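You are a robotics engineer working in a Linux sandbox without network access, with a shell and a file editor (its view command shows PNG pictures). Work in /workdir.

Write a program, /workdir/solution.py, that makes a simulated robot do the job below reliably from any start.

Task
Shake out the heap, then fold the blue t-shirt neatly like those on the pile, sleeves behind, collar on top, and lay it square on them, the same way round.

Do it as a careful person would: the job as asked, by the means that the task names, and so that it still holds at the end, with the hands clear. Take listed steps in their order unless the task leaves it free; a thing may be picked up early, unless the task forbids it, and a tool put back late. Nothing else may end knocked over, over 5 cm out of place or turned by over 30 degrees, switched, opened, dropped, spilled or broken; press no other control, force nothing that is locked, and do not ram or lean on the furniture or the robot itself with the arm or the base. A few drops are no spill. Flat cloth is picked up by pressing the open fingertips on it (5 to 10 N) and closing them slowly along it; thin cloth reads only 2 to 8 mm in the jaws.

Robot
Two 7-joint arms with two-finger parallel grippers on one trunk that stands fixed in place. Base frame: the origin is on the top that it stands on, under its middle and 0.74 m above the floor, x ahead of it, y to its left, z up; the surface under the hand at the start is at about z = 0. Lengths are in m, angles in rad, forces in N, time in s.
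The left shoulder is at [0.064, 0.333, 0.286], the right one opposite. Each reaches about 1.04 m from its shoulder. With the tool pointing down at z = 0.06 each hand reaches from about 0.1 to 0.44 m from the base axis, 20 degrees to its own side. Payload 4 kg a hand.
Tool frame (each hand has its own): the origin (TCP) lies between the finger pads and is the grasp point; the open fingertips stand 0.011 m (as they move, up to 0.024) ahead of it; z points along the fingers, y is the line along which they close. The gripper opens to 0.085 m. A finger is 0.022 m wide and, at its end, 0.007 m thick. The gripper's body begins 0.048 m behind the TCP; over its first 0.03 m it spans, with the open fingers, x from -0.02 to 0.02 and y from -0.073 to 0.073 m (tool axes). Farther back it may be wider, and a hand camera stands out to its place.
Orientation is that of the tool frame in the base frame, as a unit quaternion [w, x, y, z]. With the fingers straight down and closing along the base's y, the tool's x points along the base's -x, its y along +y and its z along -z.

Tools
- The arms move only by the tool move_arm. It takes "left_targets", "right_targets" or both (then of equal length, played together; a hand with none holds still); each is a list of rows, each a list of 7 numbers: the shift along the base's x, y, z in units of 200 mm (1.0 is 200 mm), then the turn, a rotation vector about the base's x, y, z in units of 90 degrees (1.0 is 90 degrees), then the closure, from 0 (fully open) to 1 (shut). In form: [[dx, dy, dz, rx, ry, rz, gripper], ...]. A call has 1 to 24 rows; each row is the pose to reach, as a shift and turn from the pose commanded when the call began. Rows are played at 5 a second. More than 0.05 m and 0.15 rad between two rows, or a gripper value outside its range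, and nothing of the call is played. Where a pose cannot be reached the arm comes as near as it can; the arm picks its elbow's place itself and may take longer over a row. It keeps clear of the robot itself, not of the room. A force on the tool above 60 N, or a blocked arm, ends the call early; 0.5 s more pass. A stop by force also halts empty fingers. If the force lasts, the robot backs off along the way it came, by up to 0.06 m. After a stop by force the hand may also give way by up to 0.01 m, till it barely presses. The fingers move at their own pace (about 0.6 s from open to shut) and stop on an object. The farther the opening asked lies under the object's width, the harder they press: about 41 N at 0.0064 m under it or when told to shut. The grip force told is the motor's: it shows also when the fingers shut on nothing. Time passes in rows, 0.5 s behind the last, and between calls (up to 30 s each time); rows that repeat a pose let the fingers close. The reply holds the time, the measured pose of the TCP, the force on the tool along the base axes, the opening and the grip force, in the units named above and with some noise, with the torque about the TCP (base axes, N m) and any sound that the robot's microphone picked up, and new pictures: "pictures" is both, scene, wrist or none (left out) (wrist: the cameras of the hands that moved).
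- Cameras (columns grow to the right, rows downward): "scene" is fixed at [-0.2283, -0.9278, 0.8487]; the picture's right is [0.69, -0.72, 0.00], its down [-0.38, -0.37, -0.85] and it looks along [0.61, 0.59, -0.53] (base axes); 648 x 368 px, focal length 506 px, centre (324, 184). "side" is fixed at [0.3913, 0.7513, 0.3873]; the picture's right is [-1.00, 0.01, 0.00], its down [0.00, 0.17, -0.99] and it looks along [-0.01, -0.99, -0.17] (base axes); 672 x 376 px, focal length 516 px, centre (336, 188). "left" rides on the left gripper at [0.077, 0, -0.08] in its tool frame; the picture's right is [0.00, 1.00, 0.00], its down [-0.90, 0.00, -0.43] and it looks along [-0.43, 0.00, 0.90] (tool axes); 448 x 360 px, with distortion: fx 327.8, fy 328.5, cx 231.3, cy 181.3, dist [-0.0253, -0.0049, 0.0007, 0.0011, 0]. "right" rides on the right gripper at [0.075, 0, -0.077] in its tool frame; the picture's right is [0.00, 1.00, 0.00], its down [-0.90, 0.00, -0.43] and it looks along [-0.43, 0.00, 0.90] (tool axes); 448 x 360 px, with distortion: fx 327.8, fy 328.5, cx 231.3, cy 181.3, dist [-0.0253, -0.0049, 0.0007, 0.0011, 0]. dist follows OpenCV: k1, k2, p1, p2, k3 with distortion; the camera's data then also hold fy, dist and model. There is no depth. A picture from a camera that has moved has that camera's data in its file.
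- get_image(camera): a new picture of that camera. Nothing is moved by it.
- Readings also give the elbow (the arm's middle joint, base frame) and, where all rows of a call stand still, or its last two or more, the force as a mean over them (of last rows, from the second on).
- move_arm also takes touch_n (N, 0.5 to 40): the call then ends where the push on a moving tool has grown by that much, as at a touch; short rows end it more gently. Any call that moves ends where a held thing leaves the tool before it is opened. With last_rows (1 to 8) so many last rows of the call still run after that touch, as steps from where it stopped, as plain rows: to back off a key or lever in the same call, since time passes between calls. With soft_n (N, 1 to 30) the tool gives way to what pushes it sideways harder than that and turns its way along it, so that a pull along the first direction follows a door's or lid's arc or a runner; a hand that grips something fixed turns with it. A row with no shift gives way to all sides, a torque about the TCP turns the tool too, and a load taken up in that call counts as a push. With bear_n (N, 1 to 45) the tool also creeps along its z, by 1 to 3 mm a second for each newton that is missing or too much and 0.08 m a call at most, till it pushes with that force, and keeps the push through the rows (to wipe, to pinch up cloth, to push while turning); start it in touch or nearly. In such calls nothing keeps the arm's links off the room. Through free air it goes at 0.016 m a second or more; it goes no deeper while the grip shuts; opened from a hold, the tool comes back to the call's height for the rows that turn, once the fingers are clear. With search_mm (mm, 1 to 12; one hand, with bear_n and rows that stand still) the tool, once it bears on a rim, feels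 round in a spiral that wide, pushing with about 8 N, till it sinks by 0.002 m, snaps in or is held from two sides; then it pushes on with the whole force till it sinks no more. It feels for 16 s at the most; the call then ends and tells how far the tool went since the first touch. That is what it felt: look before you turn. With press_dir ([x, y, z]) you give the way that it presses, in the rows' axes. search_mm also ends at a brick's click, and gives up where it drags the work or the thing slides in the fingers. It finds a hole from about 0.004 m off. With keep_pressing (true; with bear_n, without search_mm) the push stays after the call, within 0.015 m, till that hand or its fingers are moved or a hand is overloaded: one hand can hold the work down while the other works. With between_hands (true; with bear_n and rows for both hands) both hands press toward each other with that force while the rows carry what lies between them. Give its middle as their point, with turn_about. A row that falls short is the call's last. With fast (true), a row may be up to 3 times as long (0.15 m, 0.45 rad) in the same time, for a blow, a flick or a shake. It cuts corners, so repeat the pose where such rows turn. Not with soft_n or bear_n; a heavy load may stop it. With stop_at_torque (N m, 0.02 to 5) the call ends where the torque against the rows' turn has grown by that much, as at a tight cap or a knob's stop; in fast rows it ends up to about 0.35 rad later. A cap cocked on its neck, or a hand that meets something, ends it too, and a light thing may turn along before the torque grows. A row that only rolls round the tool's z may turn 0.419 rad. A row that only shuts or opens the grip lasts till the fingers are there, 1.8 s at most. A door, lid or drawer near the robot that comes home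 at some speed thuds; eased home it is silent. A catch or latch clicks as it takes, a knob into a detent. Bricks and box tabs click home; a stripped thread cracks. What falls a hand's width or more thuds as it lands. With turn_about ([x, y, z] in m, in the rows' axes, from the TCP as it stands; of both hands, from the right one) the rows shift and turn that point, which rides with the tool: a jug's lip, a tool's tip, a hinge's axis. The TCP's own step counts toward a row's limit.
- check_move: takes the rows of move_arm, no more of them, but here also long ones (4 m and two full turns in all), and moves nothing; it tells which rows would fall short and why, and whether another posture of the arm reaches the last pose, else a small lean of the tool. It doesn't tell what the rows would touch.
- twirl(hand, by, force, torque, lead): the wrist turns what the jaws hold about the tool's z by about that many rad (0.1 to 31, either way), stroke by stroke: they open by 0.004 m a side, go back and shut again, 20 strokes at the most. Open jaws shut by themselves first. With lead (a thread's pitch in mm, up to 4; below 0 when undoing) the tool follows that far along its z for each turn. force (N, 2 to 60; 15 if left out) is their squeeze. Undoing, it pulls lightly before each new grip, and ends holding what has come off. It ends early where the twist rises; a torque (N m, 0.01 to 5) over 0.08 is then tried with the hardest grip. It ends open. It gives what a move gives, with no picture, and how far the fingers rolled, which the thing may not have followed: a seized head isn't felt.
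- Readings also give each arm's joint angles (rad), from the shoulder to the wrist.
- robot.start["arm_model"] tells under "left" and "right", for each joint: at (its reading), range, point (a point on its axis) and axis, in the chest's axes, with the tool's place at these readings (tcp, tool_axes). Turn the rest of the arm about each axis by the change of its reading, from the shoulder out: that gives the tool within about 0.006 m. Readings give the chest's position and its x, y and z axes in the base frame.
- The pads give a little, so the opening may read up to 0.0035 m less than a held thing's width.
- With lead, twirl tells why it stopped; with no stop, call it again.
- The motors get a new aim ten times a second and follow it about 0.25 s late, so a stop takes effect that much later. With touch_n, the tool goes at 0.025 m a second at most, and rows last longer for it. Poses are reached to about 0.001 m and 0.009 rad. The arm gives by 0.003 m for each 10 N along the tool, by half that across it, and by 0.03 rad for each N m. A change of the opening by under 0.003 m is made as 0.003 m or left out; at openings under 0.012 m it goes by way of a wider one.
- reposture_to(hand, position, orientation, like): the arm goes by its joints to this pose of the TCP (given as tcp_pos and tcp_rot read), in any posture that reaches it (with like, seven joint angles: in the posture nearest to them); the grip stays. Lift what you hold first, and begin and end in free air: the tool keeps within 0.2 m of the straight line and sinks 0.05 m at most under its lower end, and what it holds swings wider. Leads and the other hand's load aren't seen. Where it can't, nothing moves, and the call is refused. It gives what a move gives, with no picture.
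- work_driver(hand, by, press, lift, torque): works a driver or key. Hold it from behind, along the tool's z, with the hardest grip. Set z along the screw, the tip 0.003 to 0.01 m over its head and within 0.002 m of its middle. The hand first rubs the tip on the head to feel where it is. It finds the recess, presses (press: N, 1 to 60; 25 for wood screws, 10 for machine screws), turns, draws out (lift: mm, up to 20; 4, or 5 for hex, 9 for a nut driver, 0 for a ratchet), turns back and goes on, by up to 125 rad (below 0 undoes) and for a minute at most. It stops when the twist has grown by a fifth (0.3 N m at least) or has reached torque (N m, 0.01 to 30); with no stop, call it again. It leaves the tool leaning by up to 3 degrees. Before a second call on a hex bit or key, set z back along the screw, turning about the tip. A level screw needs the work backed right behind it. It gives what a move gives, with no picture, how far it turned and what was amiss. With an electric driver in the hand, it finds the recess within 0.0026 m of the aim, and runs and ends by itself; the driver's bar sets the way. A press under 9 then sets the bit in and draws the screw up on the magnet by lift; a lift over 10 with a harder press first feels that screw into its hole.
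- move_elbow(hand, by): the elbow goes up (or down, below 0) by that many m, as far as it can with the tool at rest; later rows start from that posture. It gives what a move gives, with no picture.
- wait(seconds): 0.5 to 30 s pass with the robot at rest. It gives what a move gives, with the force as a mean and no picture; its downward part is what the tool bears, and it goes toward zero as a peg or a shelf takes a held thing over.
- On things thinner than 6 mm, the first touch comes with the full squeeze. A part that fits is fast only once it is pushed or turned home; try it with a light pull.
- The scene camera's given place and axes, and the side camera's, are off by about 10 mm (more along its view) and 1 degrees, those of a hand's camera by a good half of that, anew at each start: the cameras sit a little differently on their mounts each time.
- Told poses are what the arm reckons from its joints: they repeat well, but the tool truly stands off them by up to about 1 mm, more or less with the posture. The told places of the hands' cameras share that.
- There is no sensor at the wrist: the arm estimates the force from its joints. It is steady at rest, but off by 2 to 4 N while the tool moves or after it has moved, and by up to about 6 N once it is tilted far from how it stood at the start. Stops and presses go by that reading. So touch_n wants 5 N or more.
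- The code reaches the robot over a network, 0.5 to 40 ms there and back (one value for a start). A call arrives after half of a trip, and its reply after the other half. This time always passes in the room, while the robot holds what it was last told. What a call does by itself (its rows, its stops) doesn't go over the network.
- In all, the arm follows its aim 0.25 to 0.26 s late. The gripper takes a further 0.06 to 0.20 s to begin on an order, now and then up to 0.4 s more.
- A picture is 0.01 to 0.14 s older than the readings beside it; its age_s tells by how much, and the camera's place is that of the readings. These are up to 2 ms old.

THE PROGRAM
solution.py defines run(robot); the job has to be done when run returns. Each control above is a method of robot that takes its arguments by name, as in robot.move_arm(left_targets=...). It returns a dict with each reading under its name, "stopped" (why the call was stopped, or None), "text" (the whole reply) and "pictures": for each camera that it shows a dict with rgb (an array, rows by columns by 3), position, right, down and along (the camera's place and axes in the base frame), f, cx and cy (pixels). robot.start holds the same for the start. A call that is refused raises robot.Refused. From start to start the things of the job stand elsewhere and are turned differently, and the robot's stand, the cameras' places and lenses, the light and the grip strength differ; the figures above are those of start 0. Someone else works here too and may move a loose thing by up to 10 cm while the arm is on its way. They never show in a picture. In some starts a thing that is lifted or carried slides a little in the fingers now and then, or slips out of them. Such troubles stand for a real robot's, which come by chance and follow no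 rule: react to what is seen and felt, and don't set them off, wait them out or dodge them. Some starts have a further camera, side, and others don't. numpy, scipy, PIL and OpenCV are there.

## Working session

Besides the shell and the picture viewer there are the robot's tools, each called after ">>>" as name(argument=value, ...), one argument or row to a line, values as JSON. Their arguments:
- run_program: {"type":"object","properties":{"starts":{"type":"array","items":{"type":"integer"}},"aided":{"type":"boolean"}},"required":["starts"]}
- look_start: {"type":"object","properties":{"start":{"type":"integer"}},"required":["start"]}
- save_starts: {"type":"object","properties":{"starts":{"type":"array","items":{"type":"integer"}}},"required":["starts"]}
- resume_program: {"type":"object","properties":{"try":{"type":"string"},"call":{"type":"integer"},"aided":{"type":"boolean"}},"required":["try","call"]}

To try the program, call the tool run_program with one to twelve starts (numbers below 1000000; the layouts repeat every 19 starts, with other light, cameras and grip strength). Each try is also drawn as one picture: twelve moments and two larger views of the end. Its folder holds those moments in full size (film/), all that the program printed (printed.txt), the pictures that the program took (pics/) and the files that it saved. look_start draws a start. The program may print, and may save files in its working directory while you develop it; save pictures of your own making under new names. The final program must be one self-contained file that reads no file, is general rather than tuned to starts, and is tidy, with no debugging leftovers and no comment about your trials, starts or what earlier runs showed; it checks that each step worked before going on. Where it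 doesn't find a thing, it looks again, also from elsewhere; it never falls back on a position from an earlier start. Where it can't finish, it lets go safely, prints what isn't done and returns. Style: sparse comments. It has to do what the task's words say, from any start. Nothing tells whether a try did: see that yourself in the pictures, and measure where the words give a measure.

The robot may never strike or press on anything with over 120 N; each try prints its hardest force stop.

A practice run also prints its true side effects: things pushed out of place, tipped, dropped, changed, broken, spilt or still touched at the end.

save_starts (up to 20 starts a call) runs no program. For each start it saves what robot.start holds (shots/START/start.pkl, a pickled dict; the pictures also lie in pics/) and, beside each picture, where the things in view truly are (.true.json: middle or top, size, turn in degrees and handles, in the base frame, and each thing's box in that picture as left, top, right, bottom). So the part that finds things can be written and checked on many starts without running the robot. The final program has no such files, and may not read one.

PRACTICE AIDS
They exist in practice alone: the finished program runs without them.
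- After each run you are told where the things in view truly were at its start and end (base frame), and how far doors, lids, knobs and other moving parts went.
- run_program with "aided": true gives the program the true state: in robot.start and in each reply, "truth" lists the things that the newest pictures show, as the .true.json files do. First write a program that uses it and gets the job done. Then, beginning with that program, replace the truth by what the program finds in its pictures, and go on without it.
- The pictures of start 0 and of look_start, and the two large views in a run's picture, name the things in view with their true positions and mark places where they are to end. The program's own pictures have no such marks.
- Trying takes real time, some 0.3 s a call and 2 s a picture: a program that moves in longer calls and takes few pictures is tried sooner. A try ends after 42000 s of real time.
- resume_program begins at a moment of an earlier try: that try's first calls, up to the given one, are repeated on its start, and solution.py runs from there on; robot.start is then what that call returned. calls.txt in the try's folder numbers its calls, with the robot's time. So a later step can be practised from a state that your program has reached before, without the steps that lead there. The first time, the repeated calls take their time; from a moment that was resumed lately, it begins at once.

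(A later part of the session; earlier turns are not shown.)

```bash
cd /workdir; cat src/40_tracks.py src/20_arms.py
```

```text
# ---------------------------------------------------------------- the shirt and its handling
# The shirt's frame has its origin in the middle of the hem; the pile's in its own middle.

BODY_HALF, BODY_LENGTH, SLEEVE_SPAN, SLEEVE_LINE = 0.143, 0.385, 0.42, 0.27
SIDE = [(0.145, 0.025), (0.146, 0.2)]
COLLAR = [(0, 0.374), (0.025, 0.375), (0.048, 0.385), (0.068, 0.371)]
SHOULDER = [(0.068, 0.371), (0.14, 0.339)]
HEM_OUTLINE = trace([(0, 0), (BODY_HALF, 0), (0.146, 0.16)])
OPEN_OUTLINE = trace(SIDE, COLLAR, SHOULDER)
LEFT_OUTLINE = np.vstack([trace(COLLAR), trace(SIDE, SHOULDER, mirror=False)])
PILE_OUTLINE = trace([(0, 0.086), (0.02, 0.087), (0.045, 0.094), (0.057, 0.084), (0.083, 0.066),
                      (0.082, -0.077), (0.073, -0.088), (0.04, -0.094), (0, -0.096)])
PILE_HALF = np.array([0.085, 0.096])
OPEN_AREA = trace([(0, 0), (BODY_HALF, 0), (BODY_HALF, 0.2), (0.175, 0.24), (0.175, 0.32), (0.05, BODY_LENGTH)],
                  [(0, 0.1), (0.07, 0.1)], [(0, 0.25), (0.07, 0.25)])[::4]

PRESSED, PINCH = -0.001, 0.04
# The second fold drags the shirt and so unrolls the first a little; both open again while they hang.
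FOLDS = {-1: dict(line=(0.064, 0.066), lift=0.125, back=0.125, pull=0.008),
         1: dict(line=(0.073, 0.077), lift=0.105, back=0.11, pull=0.012)}
HALFWAY, HALF_GRIP, HALF_PINCH, SHOULDER_LINE = 0.186, 0.048, 0.05, 0.333
SPLAY = 10 * DEG
HALF_LAY = [(0.205, 0.2), (0.079, 0.096), (0.025, 0.06), (0, 0.022)]
RISE, TOP, DIP, LAY = slice(3, 8), 7, 8, slice(9, 13)


def track(pinch, held, opened, hover=0.1):
    """All poses of one hand: above the cloth, on it, shut, holding it, opened and risen."""
    return np.vstack([raised(pinch, np.array([hover, 0])), raised(pinch, 0, 0), held, opened, raised(opened, 0.08)])


def drape(pinches, end, rise, lay, lean=(0, 0), splay=(0, 0), smooth=False):
    """Lift the cloth by two pinches and lay it down, moving along the axis of `end` up to its origin.

    The first pinch ends on the left. `rise` holds (share of the way, height, span), `lay` (way to go, height).
    """
    middle, chord = pinches[:, :2].mean(0), pinches[0, :2] - pinches[1, :2]
    turn = wrap(bearing(across(end.axis)) - bearing(chord))
    _, top, span = rise[-1]
    share, heights, spans = np.array([*rise, (1, top - 0.08, span), *[(1, z, span) for _, z in lay]]).T
    laid = [0] * (len(rise) + 1) + [lay[0][0] - way for way, _ in lay]
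    middles = middle + np.outer(share, end.at(0, -lay[0][0]) - middle) + np.outer(laid, end.axis)
    outward, tracks = unit(bearing(chord) + share * turn), []
    for pinch, sign, ahead, aside in zip(pinches, (1, -1), lean, splay):
        closing = pinch[3] - np.pi / 2
        squaring = wrap(2 * (bearing(end.axis) - closing - turn)) / 2
        leaning = np.outer([0] * 7 + [0.4, 0.9, 1], ahead * end.axis) + sign * aside * outward
        held = make_poses(middles + sign * outward * spans[:, None] / 2, heights, closing + share * (turn + squaring), leaning)
        opened = raised(held[-1], -heights[-1] if smooth else 0.002, pinch[6] if smooth else 0.035)
        opened[:2] += smooth * pinch[6] / 2 * end.axis
        first = make_poses(pinch[:2], pinch[2], closing, sign * aside * outward[0], pinch[6])
        tracks.append(track(first, held, opened, hover=0.12))
    return tracks


def ascent(drop, span):
    top = drop + 0.07
    return [(0, 0.05, span), (0.12, 0.14, span), (0.4, 0.6 * top + 0.05, span), (0.7, 0.9 * top, span), (1, top, span)]


def descent(drop, lead):
    return [(drop + lead, drop + 0.025), (0.45 * drop, 0.55 * drop), (0.025, 0.05), (0, 0.012)]


def farthest_ends(points):
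    hull = cv2.convexHull(points.astype(np.float32))[:, 0]
    spans = length(hull[:, None] - hull)
    return hull[list(np.unravel_index(spans.argmax(), spans.shape))]


def edge_ends(points, avoid):
    """The ends of a long side of the cloth, far from a place; None if it has no long side."""
    corners = cv2.approxPolyDP(cv2.convexHull(points.astype(np.float32)), 0.018, True)[:, 0]
    edges = np.stack([corners, np.roll(corners, 1, axis=0)], 1)
    edges = edges[length(edges[:, 0] - edges[:, 1]) > 0.22]
    return edges[length(edges.mean(1) - avoid).argmax()] if len(edges) else None


def sleeve_ends(points, logo):
    """The print lies between the sleeves: their ends, if the cloth reaches out that far on both sides of it."""
    bands = [points[np.abs((points - logo) @ across(axis)) < 0.03] for axis in unit(np.arange(36) * 5 * DEG)]
    ends = np.array([farthest_ends(band) for band in bands])
    reach = length(ends - logo).min(1)
    return ends[reach.argmax()] if reach.max() > 0.175 else None


def end_pinches(shape, ends, flip=False):
    """Pinches at two ends of the cloth, in the order that lays its bulk down again with the same side up."""
    points, distance = shape.points, shape.grid.distance(shape.mask)
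    first, second = (points[(length(points - end) < 0.08) & ((points - end) @ outward > -0.015)].mean(0)
                     for end, outward in zip(ends, direction(ends - ends[::-1])))
    if ((points.mean(0) - first) @ across(first - second) < 0) != flip:
        ends = ends[::-1]
    pinches = []
    for end, outward in zip(ends, direction(ends - ends[::-1])):
        twists = np.arange(-15, 16, 5) * DEG
        closings = bearing(outward) + np.pi / 2 + twists
        places = points[length(points - end) < 0.06]
        aim = end + 0.015 * direction(places[length(places - end) < 0.025].mean(0) - end)
        tips = np.stack([a * PINCH / 2 * unit(closings) - b * outward for a in (1, -1) for b in (0, 0.008)])
        bare = np.maximum(shape.grid.read(distance, places[:, None, None] + tips, outside=1).max(1) + 0.001, 0)
        costs = (length(places - aim) - 0.5 * places @ outward)[:, None] + 3 * bare + 0.012 * np.abs(twists)
        place, twist = np.unravel_index(costs.argmin(), costs.shape)
        pinches.append(make_poses(places[place], PRESSED, closings[twist], opening=PINCH))
    return np.array(pinches)


def hung_area(span, drop):
    half = min(span / 2, BODY_HALF)
    return trace([(0, -0.02), (half, -0.02), (half, 0.75 * drop), (span / 2 - 0.01, drop), (0, drop + 0.01)])[::4]


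def hang_tracks(pinches, place, span, drop):
    """Hang the cloth and lay it down again; if the span grows, that comes last, high above the table."""
    chord = length(pinches[0, :2] - pinches[1, :2])
    rise = ascent(drop, span)
    if span > chord + 0.03:
        slack, top = max(chord, 0.23), max(drop + 0.07, 0.42)
        rise = [(0, 0.05, chord), (0.1, 0.16, slack), (0.45, 0.34, slack), (1, top, slack), (1, top, span)]
    return drape(pinches, place.moved(0, drop), rise, descent(drop, 0.05))


def hem_tracks(hem, place, inset=0.027):
    u = 0.124 * np.array([-1, 1])
    pinches = make_poses(hem.at(u, inset + 0 * u), PRESSED, bearing(hem.axis), opening=PINCH)
    gathered = inset + PINCH / 2
    drop = BODY_LENGTH - gathered
    return drape(pinches, place.moved(0, gathered, np.pi), ascent(drop, 2 * u[1] + 0.004), descent(drop, 0.04), smooth=True)


def side_tracks(frame, side, hem=0.0):
    """Lift a side along its fold line and lay it back on its own flap, which so comes to lie behind."""
    fold = FOLDS[side]
    way = np.array([0.3, 0.6, 0.85, 1])
    out = np.concatenate([[-0.015], -fold['back'] * np.array([0.6, 1]), way * (fold['back'] + fold['pull']) - fold['back']])
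    z = fold['lift'] * np.array([0, 0.8, 1, 0.66, 0.33, 0.06, 0]) + [0.03, 0, 0, 0.004, 0.008, 0.011, 0.011]
    closing, tracks = bearing(across(frame.axis)), []
    for u, v, taut in zip(fold['line'], (hem + 0.022, SHOULDER_LINE), (-0.004, 0.004)):
        held = make_poses(frame.at(side * (u + out), v + taut + 0 * out), z, closing)
        pinch = make_poses(frame.at(side * u, v), PRESSED, closing, opening=PINCH)
        tracks.append(track(pinch, held, raised(held[-1], 0.002, 0.03)))
    return tracks


def stack_tracks(frame, pile, top, lean, splay):
    """Lift the strip across its middle, so that it halves itself, and lay it on the pile with the hem below."""
    u = HALF_GRIP * np.array([-1, 1])
    pinches = make_poses(frame.at(u, HALFWAY + 0 * u), PRESSED, bearing(frame.axis), opening=HALF_PINCH)
    end, span, high = pile.moved(0, HALF_PINCH / 2 - 0.101, np.pi), 2 * HALF_GRIP + 0.005, top + 0.215
    rise = [(0, 0.06, 2 * HALF_GRIP), (0, 0.205, 2 * HALF_GRIP), (0.33, high, span), (0.67, high, span), (1, high, span)]
    return drape(pinches, end, rise, np.add(HALF_LAY, [0, top]), (10 * DEG, lean), (SPLAY, splay))


# ---------------------------------------------------------------- arms
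# A pose is [x, y, z, yaw, pitch, roll, opening]. The place is that of the fingertips, yaw is the
# bearing of the camera's side of the hand, and pitch leans the wrist toward that side.

WIDEST = 0.085
HAND_SPHERES = np.array([
    [0, 0, -0.26, 0.047], [0, 0, -0.21, 0.047], [0, 0, -0.16, 0.047], [0.055, 0, -0.16, 0.033],
    [0, 0, -0.11, 0.042], [0.083, 0, -0.09, 0.028], [-0.05, 0, -0.1, 0.022],
    [0, 0.038, -0.06, 0.026], [0, -0.038, -0.06, 0.026], [0, 0.008, -0.005, 0.014], [0, -0.008, -0.005, 0.014]])
SPREAD = np.array([0, 0, 0, 0, 0, 0, 0, 0.12, -0.12, 0.5, -0.5])
RADII = np.concatenate([[0.06, 0.065, 0.075, 0.065, 0.055, 0.055], HAND_SPHERES[:, 3]])
MARGIN = 0.012
SWAY = 0.02 * (np.arange(len(RADII)) == 2)
JOINT_MARGINS = np.array([0.04, 0.1, 0.1, 0, 0.1, 0.08, 0.28])
SWINGS = np.outer([0, 0.2, -0.2, 0.45, -0.45, 0.75, -0.75], [1, 0, 1, 0, 0, 0, 0])
TOLERABLE, AIRBORNE = 4.0, 0.095
TILTS = np.vstack([[0, 0], 14 * DEG * unit(np.arange(4) * 90 * DEG), 28 * DEG * unit(np.arange(8) * 45 * DEG)])


def tip_length(opening):
    return 0.024 - 0.013 * (opening / WIDEST) ** 2.6


def tool_axes(pose):
    cy, cp, cr = np.moveaxis(np.cos(pose[..., 3:6]), -1, 0)
    sy, sp, sr = np.moveaxis(np.sin(pose[..., 3:6]), -1, 0)
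    return np.stack([cy * cp, sy * cp, -sp,
                     sy * cr - cy * sp * sr, -sy * sp * sr - cy * cr, -cp * sr,
                     -cy * sp * cr - sy * sr, cy * sr - sy * sp * cr, -cp * cr], -1).reshape(cy.shape + (3, 3))


def tool_point(pose):
    return pose[..., :3] - tip_length(pose[..., 6:]) * tool_axes(pose)[..., 2, :]


def make_poses(xy, z, closing, lean=(0.0, 0.0), opening=0.0):
    """Poses whose jaws close along the bearing `closing`, the wrist leaning along the vector `lean`."""
    xy, lean = np.asarray(xy, float), np.asarray(lean, float)
    yaw = np.asarray(closing) + np.pi / 2
    parts = xy[..., 0], xy[..., 1], z, yaw, dot(lean, unit(yaw)), dot(lean, unit(np.asarray(closing))), opening
    return np.stack(np.broadcast_arrays(*parts), -1)


def raised(pose, by, opening=None):
    pose = pose + np.multiply.outer(by, np.eye(7)[2])
    if opening is not None:
        pose[..., 6] = opening
    return pose


def efforts(path):
    """How many plain rows each step of a path takes."""
    turns = Rotation.from_matrix(tool_axes(path))
    return np.maximum(length(np.diff(tool_point(path), axis=0)) / 0.047, (turns[1:].inv() * turns[:-1]).magnitude() / 0.142)


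def subdivide(steps):
    """Moments along a path, counted in its poses, that cut each step into so many parts, rounded up."""
    return np.concatenate([k + np.arange(1, n + 1) / n for k, n in enumerate(np.ceil(steps + 1e-6))])


def blend(clock, count):
    """The weights that give the poses of a path at such moments."""
    return np.maximum(1 - np.abs(np.subtract.outer(clock, np.arange(count))), 0)


def excess(value):
    return (np.maximum(value, 0) / 0.003) ** 2


def soften(strain):
    return 2 * np.sqrt(strain + 1) - 2


class Arm:
    """One arm, reckoned with its elbow up unless the elbow's place is given."""

    def __init__(self, start, hand):
        model, chest, origin = start['arm_model'][hand], np.array(start['chest axes']), start['chest position']
        self.at, self.limits = np.array(model['at']), np.array(model['range'])[:, 1]
        self.points, self.axes = model['point'] @ chest + origin, direction(model['axis'] @ chest)
        self.tcp, self.tool = model['tcp'] @ chest + origin, model['tool_axes'] @ chest
        self.base, self.sense = self.points[0, :2], np.sign(self.axes[0, 2])
        self.shoulder = np.append(self.base, self.points[1, 2])
        self.upper, self.fore, self.hand = length(np.diff([*self.points[1::2], self.tcp], axis=0))

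    def skeleton(self, pose):
        axes = tool_axes(pose)
        tcp = pose[..., :3] - tip_length(pose[..., 6:]) * axes[..., 2, :]
        wrist = tcp - self.hand * axes[..., 2, :]
        span = length(wrist - self.shoulder)[..., None]
        along = (wrist - self.shoulder) / span
        out = np.minimum((span ** 2 + self.upper ** 2 - self.fore ** 2) / (2 * span), self.upper)
        up = direction(np.eye(3)[2] - along * along[..., 2:])
        return axes, tcp, wrist, self.shoulder + out * along + np.sqrt(self.upper ** 2 - out ** 2) * up

    def azimuth(self, pose):
        return bearing(self.skeleton(pose)[2][..., :2] - self.base)

    def body(self, pose, elbow=None):
        """Centres of the spheres that cover the arm, and how far it is beyond its joints' limits."""
        axes, tcp, wrist, highest = self.skeleton(pose)
        elbow = highest if elbow is None else elbow
        local = HAND_SPHERES[:, :3] + (SPREAD * pose[..., 6:])[..., None] * np.eye(3)[1]
        links = [elbow + k * (self.shoulder - elbow) for k in (0.55, 0.25)] + \
                [elbow + k * (wrist - elbow) for k in (0, 0.33, 0.66, 1)]
        hand = np.broadcast_to(tcp[..., None, :] + local @ axes, (*elbow.shape[:-1], len(HAND_SPHERES), 3))
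        centres = np.concatenate([np.stack(links, -2), hand], -2)
        span, azimuth = length(wrist - self.shoulder), bearing(wrist[..., :2] - self.base)
        bend = np.arccos(np.clip(dot(direction(wrist - elbow), axes[..., 2, :]), -1, 1))
        beyond = (0.262 - span, span - (self.upper + self.fore - 0.02), 0.16 - length(wrist[..., :2] - self.base),
                  0.1 * (bend - self.limits[5] + 0.1), 0.1 * (np.abs(azimuth) - self.limits[0] + 0.04),
                  0.1 * (np.abs(pose[..., 3] - azimuth) - self.limits[6] + 0.4))
        return centres, sum(map(excess, beyond))

    def joints(self, pose):
        axes, _, wrist, elbow = self.skeleton(pose)
        azimuth = self.azimuth(pose)
        upper, fore = (np.arctan2(v[:2] @ unit(azimuth), v[2]) for v in (elbow - self.shoulder, wrist - elbow))
        x, _, z = Rotation.from_euler('ZY', [azimuth, fore]).inv().apply(axes)
        twist = wrap(2 * bearing(z)) / 2
        bend = np.arctan2(z[:2] @ unit(twist), z[2])
        spin = -bearing(-Rotation.from_euler('ZY', [twist, bend]).inv().apply(x))
        spin = pose[3] - azimuth + wrap(spin - pose[3] + azimuth)
        return np.array([self.sense * azimuth, upper, 0, wrap(fore - upper), -self.sense * twist, bend, self.sense * spin])

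    def follow(self, joints, poses):
        """Joint angles and elbows along a path, from several postures; the robot takes the least joint motion."""
        angles, elbows = [], []
< truncated lines 283-375 >
... 1]] = (strains[1:] - strains[0]) @ mix / 1e-5
            steps = np.diff(bends * scale, axis=1)
            slope = slope * slack + 2 * bends - 2 * stiffness * scale * np.diff(steps, axis=1, prepend=0, append=0)
            return strains[0].sum() + (bends ** 2).sum() + stiffness * (steps ** 2).sum(), slope.ravel()

        result = optimize.minimize(cost, np.zeros(slack.size), jac=True, method='L-BFGS-B',
                                   options=dict(maxfun=90, ftol=1e-4))
        paths = paths + result.x.reshape(slack.shape) * slack
        return Plan(paths, tuple(hands), self.together(mix @ paths).max(), result.fun / paths.shape[1])

    def grips(self, hand, track):
        """The two ways round in which a hand can follow a track."""
        flipped = track * [1, 1, 1, 1, -1, -1, 1] + np.eye(7)[3] * np.pi
        return np.array([self.arms[hand].untwisted(poses) for poses in (track, flipped)])

    def sketch(self, tracks, hands=None):
        """Ways to share one or two tracks between the hands, as (rough cost, paths, hands), best first."""
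        frames = np.arange(len(tracks[0]))
        tilts = np.zeros((len(TILTS), 1, len(frames), 7))
        tilts[..., 4:6] = TILTS[:, None, None]
        tilts[:, :, tracks[0][:, 2] < 0.005, 5] = 0
        ways = {}
        for hand in hands or HANDS:
            poses = np.concatenate([self.grips(hand, track) for track in tracks])
            price = dot(tilts, tilts) / (12 * DEG) ** 2
            best = (soften(self.alone(hand, poses + tilts)[1]) + price).argmin(0)
            ways[hand] = list(zip(poses, poses + tilts[best, 0, frames], price[best, 0, frames].mean(1)))
        options = []
        for chosen in [hands] if hands else itertools.permutations(HANDS, len(tracks)):
            lists = [ways[hand][2 * chosen.index(hand):][:2] if hand in chosen else
                     [(np.tile(self.rest[hand], (len(frames), 1)),) * 2 + (0,)] for hand in HANDS]
            options += [(*map(np.array, zip(*pair)), chosen) for pair in itertools.product(*lists)]
        strains = soften(self.together(np.stack([option[1] for option in options], 1))).mean(1)
        return sorted(((strain + prices.sum(), paths, chosen)
                       for strain, (paths, _, prices, chosen) in zip(strains, options)), key=lambda option: option[0])

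    def plan(self, tracks, hands=None, tries=3):
        """The best paths along one or two tracks."""
        plans = []
        for _, paths, chosen in self.sketch(tracks, hands)[:tries]:
            plans.append(self.relax(paths, chosen))
            if plans[-1].cost < 0.3:
                break
        return min(plans, key=lambda plan: plan.cost)

    def amend(self, plan, tracks):
        """The same grips, taken through other places."""
        paths = plan.paths.copy()
        for hand, poses in zip(plan.hands, tracks):
            paths[HANDS.index(hand), :, :3] = poses[:, :3]
        return self.relax(paths, plan.hands)

    def tuck(self, plan):
        """A hand that leans outward on its pinch leans on further after it, or the fold beside it would roll open."""
        paths = plan.paths.copy()
        outward = np.sign(dot(unit(paths[:, 1, 3]), paths[:, 1, :2] - paths[::-1, 1, :2]))[:, None]
        leans = outward * paths[..., 4]
        leans[:, 4:] = np.maximum(leans[:, 4:], leans[:, 1:2] + 0.35 * np.maximum(leans[:, 1:2], 0))
        leans[:, TOP:] = leans[:, LAY].max(1, keepdims=True)
        paths[..., 4] = outward * leans
        return self.relax(paths, plan.hands, give=4 * DEG)

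    def route(self, starts, ends):
        """A way through free air for both hands, from random trees grown at its two ends."""
        arms, random = list(self.arms.values()), np.random.default_rng(0)
        first, last = (np.array([arm.polar(pose) for arm, pose in zip(arms, pair)]) for pair in (starts, ends))
        allowed = TOLERABLE / 2 + 1.5 * self.together(np.stack([starts, ends], 1)).max()

        def poses(states):
            return np.array([arm.cartesian(states[..., k, :]) for k, arm in enumerate(arms)])

        def far(a, b):
            return length((a - b) * [0.5, 1, 1, 0.2, 0.35, 0.35, 0]).max(-1)

        def free(a, b):
            return self.together(poses(np.linspace(a, b, 32))).max(0) < allowed

        def extent(way):
            return sum(map(far, way, way[1:]))

        trees, ways = ([[first]], [[last]]), [[first, last]] if free(first, last) else []
        for spread in np.linspace(0.3, 1.3, 50):
            if len(ways) > 25 or ways and min(map(extent, ways)) < (1 + spread) * far(first, last) + 0.1:
                break
            shares = np.clip(random.uniform(-0.5, 1.5, (80, 2, 1)) + random.normal(0, spread / 4, (80, 2, 7)), 0, 1)
            vias = first + shares * (last - first) + spread * random.normal(0, [0.35, 0.08, 0.06, 0.4, 0.2, 0.2, 0], (80, 2, 7))
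            vias[..., 2] = np.maximum(vias[..., 2], np.minimum(first, last)[:, 2])
            vias = vias[(self.together(poses(vias)) < TOLERABLE / 4) & (vias[..., 1] > 0.12).all(1)][:40]
            if not len(vias):
                continue
            links = []
            for tree in trees:
                tips = np.array([chain[-1] for chain in tree])
                nearest = far(vias[:, None], tips).argmin(1)
                links.append([tree[k] + [via] if good else None for k, via, good in zip(nearest, vias, free(tips[nearest], vias))])
                tree.extend(filter(None, links[-1]))
            ways += [out + back[-2::-1] for out, back in zip(*links) if out and back]
        if not ways:
            raise Blocked('no free way')
        way = min(ways, key=extent)
        return poses(np.concatenate([np.linspace(a, b, int(far(a, b) / 0.01) + 2)[1:] for a, b in zip(way, way[1:])]))

    def choose_rests(self, work):
        """Poses in which each hand waits, out of the camera's sight of the work."""
        for hand, arm in self.arms.items():
            toward = bearing(work - arm.base)
            turn, radius, z, pitch = (a.ravel() for a in np.meshgrid(
                np.arange(-70, 71, 10) * DEG, (0.22, 0.27, 0.32), (0.25, 0.33, 0.41), (-0.3, 0, 0.3)))
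            xy = arm.base + radius[:, None] * unit(toward + turn)
            poses = np.column_stack([xy, z, toward + turn, pitch, 0 * z, 0 * z])
            centres, strain = self.alone(hand, poses)
            nearness = np.maximum(0.46 - 0.4 * np.minimum(centres[..., 2], 0.5) - length(centres[..., :2] - work), 0).max(-1)
            room = np.maximum((centres[..., :2] @ self.wall[0] + RADII).max(-1) + 0.05 - self.wall[1], 0)
            between = np.maximum(0.42 - length(xy - self.arms[other(hand)].base), 0)
            self.rest[hand] = poses[np.argmin(strain + 30 * (nearness + room + between) + 2 * np.abs(turn) + np.abs(pitch) - 3 * radius)]


class Body:
    """Drives the robot and keeps the poses that it was last told."""

    def __init__(self, robot):
        self.robot, self.reading = robot, robot.start
        self.planner = Planner(robot.start)
        self.pose, self.pinching = {}, set()
        for hand, arm in self.planner.arms.items():
            yaw = bearing(robot.start[hand + '_tcp_pos'][:2] - arm.base) + arm.sense * self.joints(hand)[6]
            self.pose[hand] = self.measured(hand, yaw, self.width(hand))

    def joints(self, hand):
        return np.array(self.reading[hand + '_joint angles'])

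    def width(self, hand):
        return float(np.clip(self.reading[hand + '_grip_width'], 0, WIDEST))

    def measured(self, hand, near_yaw, opening):
        turn = Rotation.from_quat(np.roll(self.reading[hand + '_tcp_rot'], -1))
        tips = self.reading[hand + '_tcp_pos'] + turn.apply([0, 0, tip_length(opening)])
        yaw, pitch, roll = (turn * Rotation.from_euler('x', np.pi)).as_euler('ZYX')
        return np.array([*tips, near_yaw + wrap(yaw - near_yaw), pitch, roll, opening])

    def play(self, paths, **options):
        """Move hands through poses, together; tell why they stopped, if they did."""
        try:
            self.move(paths, **options)
        except Blocked as reason:
            return str(reason)
        return None

    def move(self, paths, fast=False, smooth=False, patience=2, **options):
        paths = {hand: np.vstack([self.pose[hand], path]) for hand, path in paths.items()}
        steps = np.max([efforts(path) for path in paths.values()], 0) / (3 if fast else 1) + 1e-6
        if smooth:
            total = np.append(0, np.cumsum(steps))
            clock = np.interp(np.linspace(0, total[-1], int(total[-1] * 1.02) + 2)[1:], total, np.arange(len(total)))
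        else:
            clock = subdivide(steps * 1.02)
        rows = {hand: blend(clock, len(path)) @ path for hand, path in paths.items()}
        while rows:
            count = self.safe_rows({hand: poses[:24] for hand, poses in rows.items()})
            targets = {hand + '_targets': self.targets(hand, poses[:count]) for hand, poses in rows.items()}
            self.reading = self.robot.move_arm(**targets, **options, **({'fast': True} if fast else {}))
            stopped, short = self.reading['stopped'], 'out of reach' in self.reading['text']
            for hand, poses in rows.items():
                aim = poses[count - 1]
                self.pose[hand] = self.measured(hand, aim[3], aim[6]) if stopped or short else aim
            if stopped:
                raise Blocked(stopped)
            if short:
                done = np.argmin(sum(length(poses[:count, :4] - self.pose[hand][:4]) for hand, poses in rows.items()))
                self.catch_up({hand: poses[done:] for hand, poses in rows.items()}, patience, **options)
                return
            rows = {hand: poses[count:] for hand, poses in rows.items() if count < len(poses)}

    def catch_up(self, rows, patience, **options):
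        """After a pose that fell short, bring the elbows up and go on."""
        if patience:
            for hand, arm in self.planner.arms.items():
                if self.pose[hand][2] > AIRBORNE:
                    self.reposture(hand, arm.joints(self.pose[hand]))
                else:
                    self.reading = self.robot.move_elbow(hand=hand, by=0.2)
            self.move(rows, patience=patience - 1, **options)
        elif max(length(poses[-1, :3] - self.pose[hand][:3]) for hand, poses in rows.items()) > 0.012:
            raise Blocked('a pose is out of reach')

    def safe_rows(self, rows):
        """The elbows wander as the hands move: set them if need be, and tell how many rows can go after that."""
        count = max(map(len, rows.values()))
        paths = np.array([rows.get(hand, [self.pose[hand]] * count) for hand in HANDS])
        airborne = np.all([poses[:, 2] > AIRBORNE for poses in rows.values()], 0)
        stops = [k for k in range(3, count) if airborne[k - 1]] + [count]
        for attempt in range(3):
            trouble = self.planner.rehearse(paths, [self.joints(hand)[None] for hand in HANDS])[0, 0]
            if attempt == 2 or not trouble[:stops[0]].any() or not self.swing_elbows(paths, stops[0]):
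                return max((stop for stop in stops if not trouble[:stop].any()), default=stops[0])

    def swing_elbows(self, paths, stop):
        """Take the postures from which the paths keep clearest, above all till the stop; tell if any changed."""
        postures = []
        for hand, arm in self.planner.arms.items():
            pose = self.pose[hand]
            swung = arm.follow(arm.joints(pose) + SWINGS, np.array([pose] * 3))[0][:, -1]
            postures.append(np.vstack([self.joints(hand), *swung[:len(swung) * (pose[2] > AIRBORNE)]]))
        trouble = self.planner.rehearse(paths, postures)
        left, right = (np.append(0, 1 + np.abs(SWINGS[:len(joints) - 1, 0])) for joints in postures)
        costs = trouble[..., :stop].sum(-1) + 0.15 * (trouble > 0).sum(-1) + left[:, None] + right
        best = np.unravel_index(costs.argmin(), costs.shape)
        for hand, joints, k in zip(HANDS, postures, best):
            if k:
                self.reposture(hand, joints[k])
        return any(best)

    def reposture(self, hand, joints):
        """Swing an elbow with the hand where it is, in small steps if it holds cloth."""
        pose, now = self.pose[hand], self.joints(hand)
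        steps = 1 + int(np.abs(joints - now).max() / 0.6) * (hand in self.pinching)
        quaternion = np.roll(Rotation.from_matrix(tool_axes(pose).T).as_quat(), 1).tolist()
        with contextlib.suppress(self.robot.Refused):
            for like in np.linspace(now, joints, steps + 1)[1:].tolist():
                self.reading = self.robot.reposture_to(hand=hand, position=tool_point(pose).tolist(),
                                                       orientation=quaternion, like=like)
                if self.reading['stopped']:
                    self.pose[hand] = self.measured(hand, pose[3], pose[6])
                    raise Blocked(self.reading['stopped'])

    def targets(self, hand, poses):
        turns = Rotation.from_matrix(np.swapaxes(tool_axes(poses), 1, 2) @ tool_axes(self.pose[hand]))
        return np.column_stack([(tool_point(poses) - tool_point(self.pose[hand])) / 0.2,
                                turns.as_rotvec() / (np.pi / 2), np.clip(1 - poses[:, 6] / WIDEST, 0, 1)]).tolist()

    def travel(self, goals):
        """Go through free air; a hand with no goal goes to its rest."""
        starts = np.array([self.pose[hand] for hand in HANDS])
        ends = np.array([goals.get(hand, self.planner.rest[hand]) for hand in HANDS])
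        self.move(dict(zip(HANDS, self.planner.route(starts, ends))), smooth=True)

    def holds(self, hand):
        return hand in self.pinching and self.pose[hand][6] == 0 and self.width(hand) > 0.0012

    def pinch(self, plan):
        """From above the cloth, press the open fingertips on it and close them along it."""
        paths = plan.part([1, 1, 2])
        for poses in paths.values():
            poses[2, 3:6] = poses[0, 3:6]
            poses[:, 2] += np.array([0.018, 0, 0]) + 0.009 * abs(np.sin(poses[0, 4]))
        self.move({hand: poses[:2] for hand, poses in paths.items()})
        self.pinching |= set(paths)
        self.move({hand: poses[2] for hand, poses in paths.items()})

    def release(self, ends):
        """Open the fingers, draw back along them and rise; `ends` gives the opened and the risen pose."""
        opening, leaving = {}, {}
        for hand, (opened, risen) in ends.items():
            held = self.pose[hand].copy()
            opened = np.concatenate([opened[:3], held[3:6], opened[6:]])
            held[2] = opened[2] = opened[2] + opened[6] / 2 * abs(np.sin(held[5])) + 0.009 * abs(np.sin(held[4]))
            opening[hand] = np.linspace(held, opened, 3)
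            leaving[hand] = [raised(opened - np.append(0.03 * tool_axes(opened)[2], np.zeros(4)), 0.01), risen]
        self.play(opening)
        self.pinching -= set(ends)
        self.play(leaving)
```

```bash
cd /workdir; cat src/[0-5]*.py > solution.py; sed -n 128,226p src/20_arms.py; cat src/30_eye.py
```

```text
        """Joint angles and elbows along a path, from several postures; the robot takes the least joint motion."""
        angles, elbows = [], []
        for goal, axes in zip(tool_point(poses).repeat(2, 0), tool_axes(poses).repeat(2, 0)):
            turn, shift, pivots, spins = np.tile(np.eye(3), (len(joints), 1, 1)), 0, [], []
            for point, axis, change in zip(self.points, self.axes, (joints - self.at).T):
                pivots.append(turn @ point + shift)
                spins.append(turn @ axis)
                turn = turn @ Rotation.from_rotvec(np.outer(change, axis)).as_matrix()
                shift = pivots[-1] - turn @ point
            tcp = turn @ self.tcp + shift
            jacobian = np.concatenate([np.cross(spins, tcp - pivots), spins], -1).swapaxes(0, 1)
            miss = np.hstack([goal - tcp, np.cross(self.tool @ turn.swapaxes(1, 2), axes).sum(1) / 2])
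            pull = np.linalg.solve(jacobian.swapaxes(1, 2) @ jacobian + 1e-4 * np.eye(6), miss[..., None])
            joints = joints + np.clip(jacobian @ pull, -0.4, 0.4)[..., 0]
            angles.append(joints)
            elbows.append(pivots[3])
        return np.stack(angles[1::2], 1), np.stack(elbows[1::2], 1)

    def untwisted(self, poses):
        return poses - np.eye(7)[3] * 2 * np.pi * np.round(np.mean(poses[..., 3] - self.azimuth(poses)) / (2 * np.pi))

    def polar(self, pose):
        offset, azimuth = pose[:2] - self.base, self.azimuth(pose)
        return np.array([azimuth + wrap(bearing(offset) - azimuth), length(offset), *pose[2:]])

    def cartesian(self, polar):
        return np.concatenate([self.base + polar[..., 1:2] * unit(polar[..., 0]), polar[..., 2:]], -1)


@dataclass
class Plan:
    paths: np.ndarray
    hands: tuple
    strain: float
    cost: float

    def part(self, frames):
        return {hand: self.paths[HANDS.index(hand), frames] for hand in self.hands}


class Planner:
    """Keeps the arms off the wall, the things on the table and each other."""

    def __init__(self, start):
        self.arms = {hand: Arm(start, hand) for hand in HANDS}
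        self.wall = None
        # Upright cylinders [x, y, radius, top]: the arms' columns, then the mast between them.
        self.posts = np.array([[*arm.base, 0.057, 0.34] for arm in self.arms.values()] +
                              [[0, 0, 0.052, 0.06], [0.045, 0, 0.04, 0.11], [-0.025, 0, 0.04, 0.25], [-0.085, 0, 0.055, 1.0]])
        self.rest = {}

    def alone(self, hand, poses, elbows=None):
        centres, strain = self.arms[hand].body(poses, elbows)
        radii = RADII + MARGIN
        strain = strain + excess(centres[..., :2] @ self.wall[0] + radii + SWAY - self.wall[1]).sum(-1)
        strain = strain + excess(RADII[6:-2] + 0.005 - centres[..., 6:-2, 2]).sum(-1)
        x, y, z = np.moveaxis(centres[..., 2:, None, :], -1, 0)
        beside = np.hypot(x - self.posts[:, 0], y - self.posts[:, 1]) - self.posts[:, 2]
        gaps = np.maximum(beside, z - self.posts[:, 3]).min(-1)
        return centres, strain + excess(np.minimum(radii[2:], 0.057) - gaps).sum(-1)

    def together(self, paths, elbows=(None, None)):
        (left, first), (right, second) = map(self.alone, HANDS, paths, elbows)
        squares = dot(left, left)[..., None] + dot(right, right)[..., None, :] - 2 * left @ np.swapaxes(right, -1, -2)
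        gaps = np.sqrt(np.maximum(squares, 0)) - RADII - RADII[:, None]
        return first + second + excess(MARGIN + 0.008 - gaps).sum((-1, -2))

    def rehearse(self, paths, postures):
        """How much worse than planned each pose turns out, for each pair of first postures."""
        troubles, elbows = [], []
        for arm, path, joints in zip(self.arms.values(), paths, postures):
            angles, elbow = arm.follow(joints, path)
            beyond = np.delete(np.abs(angles) - arm.limits + JOINT_MARGINS, 3, -1)
            troubles.append(excess(0.1 * beyond).sum(-1) + excess(length(elbow - arm.skeleton(path)[3]) - 0.12))
            elbows.append(elbow)
        strain = self.together(paths, (elbows[0][:, None], elbows[1])) + troubles[0][:, None] + troubles[1]
        return np.maximum(soften(strain) - soften(self.together(paths)) - 2, 0)

    def relax(self, paths, hands, give=12 * DEG, stiffness=4.0):
        """Turn and lean the hands till they keep clear; where the fingertips press, both stay level."""
        slack = np.zeros(paths.shape)
        for k in map(HANDS.index, hands):
            slack[k, :, 3:6] = 12 * DEG, give, 12 * DEG
            slack[k, paths[k, :, 2] < 0.005, 3:6] = 8 * DEG, 0.8 * give, 0
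        free = np.argwhere(slack.any(1))
        probes = np.zeros((2, len(free) + 1, 1, 7))
        probes[free[:, 0], np.arange(len(free)) + 1, 0, free[:, 1]] = 1e-5
        scale = slack / np.maximum(slack.max(1, keepdims=True), 1e-9)
        mix = blend(np.append(0, subdivide(length(np.diff(paths[..., :3], axis=1)).max(0) / 0.07)), paths.shape[1])

        def cost(flat):
            bends = flat.reshape(slack.shape)
            strains = self.together((mix @ (paths + bends * slack))[:, None] + probes)
            slope = np.zeros(slack.shape)
            slope[free[:, 0], :, free[:, 1]] = (strains[1:] - strains[0]) @ mix / 1e-5
            steps = np.diff(bends * scale, axis=1)
            slope = slope * slack + 2 * bends - 2 * stiffness * scale * np.diff(steps, axis=1, prepend=0, append=0)
            return strains[0].sum() + (bends ** 2).sum() + stiffness * (steps ** 2).sum(), slope.ravel()

# ---------------------------------------------------------------- looking

class Eye:
    """The right hand's camera."""

    def __init__(self, body):
        self.body, self.mount, self.bundles = body, np.zeros(6), []
        self.lens = View(body.robot.start['pictures']['right'])
        axes = tool_axes(body.pose['right'])
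        self.offset = axes @ (self.lens.position - tool_point(body.pose['right']))
        self.turn = self.lens.axes @ axes.T

    def view(self, picture, hand):
        body, second = self.body, other(hand)
        beside = body.planner.arms[second].body(body.pose[second], np.array(body.reading[second + '_elbow']))[0]
        view = View(picture).correct(self.mount * (hand == 'right'))
        return view.hide_fingers().hide_spheres(beside, RADII)

    def snap(self, hand='right'):
        return self.view(self.body.robot.get_image(camera=hand)['pictures'][hand], hand)

    def learn(self, views, centre, z, doubt):
        """Refine the camera's mount on cloth at about height z; tell the height found, if any."""
        spots = Spots(views, centre, z, doubt, reach=0.015 if self.bundles else 0.035)
        if len(spots.found) < 10:
            return None
        self.bundles.append(spots)
        self.mount = calibrate(self.bundles, self.mount)
        return np.median(spots.meet(self.mount)[0][:, 2])

    def vantages(self, target, heights):
        """Poses within reach from which the target lies ahead of the fingers."""
        planner = self.body.planner
        yaw, pitch, roll, z, aim = (a.ravel() for a in np.meshgrid(
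            np.arange(-180, 180, 15) * DEG, (-0.3, -0.1, 0.1, 0.3), (-0.25, 0, 0.25), heights, (0.1, 0.3)))
        poses = np.column_stack([0 * z, 0 * z, z, yaw, pitch, roll, z * 0 + WIDEST])
        ray = np.einsum('nj,nji->ni', at_height(np.column_stack([0 * aim, -aim]), 1.0) @ self.turn, tool_axes(poses))
        camera = tool_point(poses) + self.offset @ tool_axes(poses)
        poses[:, :2] = target - (camera - ray * (camera[:, 2:] / ray[:, 2:]))[:, :2]
        azimuth = planner.arms['right'].azimuth(poses)
        poses[:, 3] = azimuth + wrap(yaw - azimuth)
        strain = planner.together((planner.rest['left'], poses))
        usable = strain < strain.min() + 0.5
        return poses[usable], -direction(ray)[usable, 2]

    def sees(self, poses, points):
        axes = tool_axes(poses)
        camera = tool_point(poses) + self.offset @ axes
        local = (at_height(points, 0.0) - camera[:, None]) @ np.swapaxes(self.turn @ axes, 1, 2)
        x, y = np.moveaxis(local[..., :2] / np.maximum(local[..., 2:], 1e-3), -1, 0)
        return (np.abs(x) < 0.62) & (y > -0.51) & ((y < 0.06) | (np.abs(x) < 0.19) & (y < 0.4))

    def look(self, points, heights=(0.36, 0.44), most=3, least=1, apart=0.0):
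        """Pictures that together show all the points; the last may stand apart, to tell heights."""
        poses, steepness = self.vantages(points.mean(0), heights)
        cameras = tool_point(poses) + self.offset @ tool_axes(poses)
        seen, unseen, views = self.sees(poses, points), np.ones(len(points)), []
        novelty, merit = np.ones(len(poses)), 0.8 * steepness - 0.2 * poses[:, 2]
        for _ in range(most + 2):
            if len(views) == most or len(views) >= least and not unseen.any():
                break
            score = merit + seen @ (unseen + 0.3) / len(points) + 0.3 * novelty
            if apart and len(views) == most - 1:
                score += np.minimum(length((cameras - views[0].position)[:, :2]) / apart, 1)
            k = np.argmax(score - 0.02 * np.abs(poses[:, 3] - self.body.pose['right'][3]))
            novelty = np.minimum(novelty, np.abs(wrap(poses[:, 3] - poses[k, 3])) / 2)
            try:
                self.body.travel({'right': poses[k]})
            except Blocked:
                merit[np.abs(poses[:, 3] - poses[k, 3]) < 0.6] -= 1
                continue
            views.append(self.snap())
            unseen *= ~seen[k]
        return views


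def disc(centre, radius):
    points = Grid.around(centre, radius, radius / 6).xy.reshape(-1, 2) + radius / 12
    return points[length(points - centre) < radius]
```

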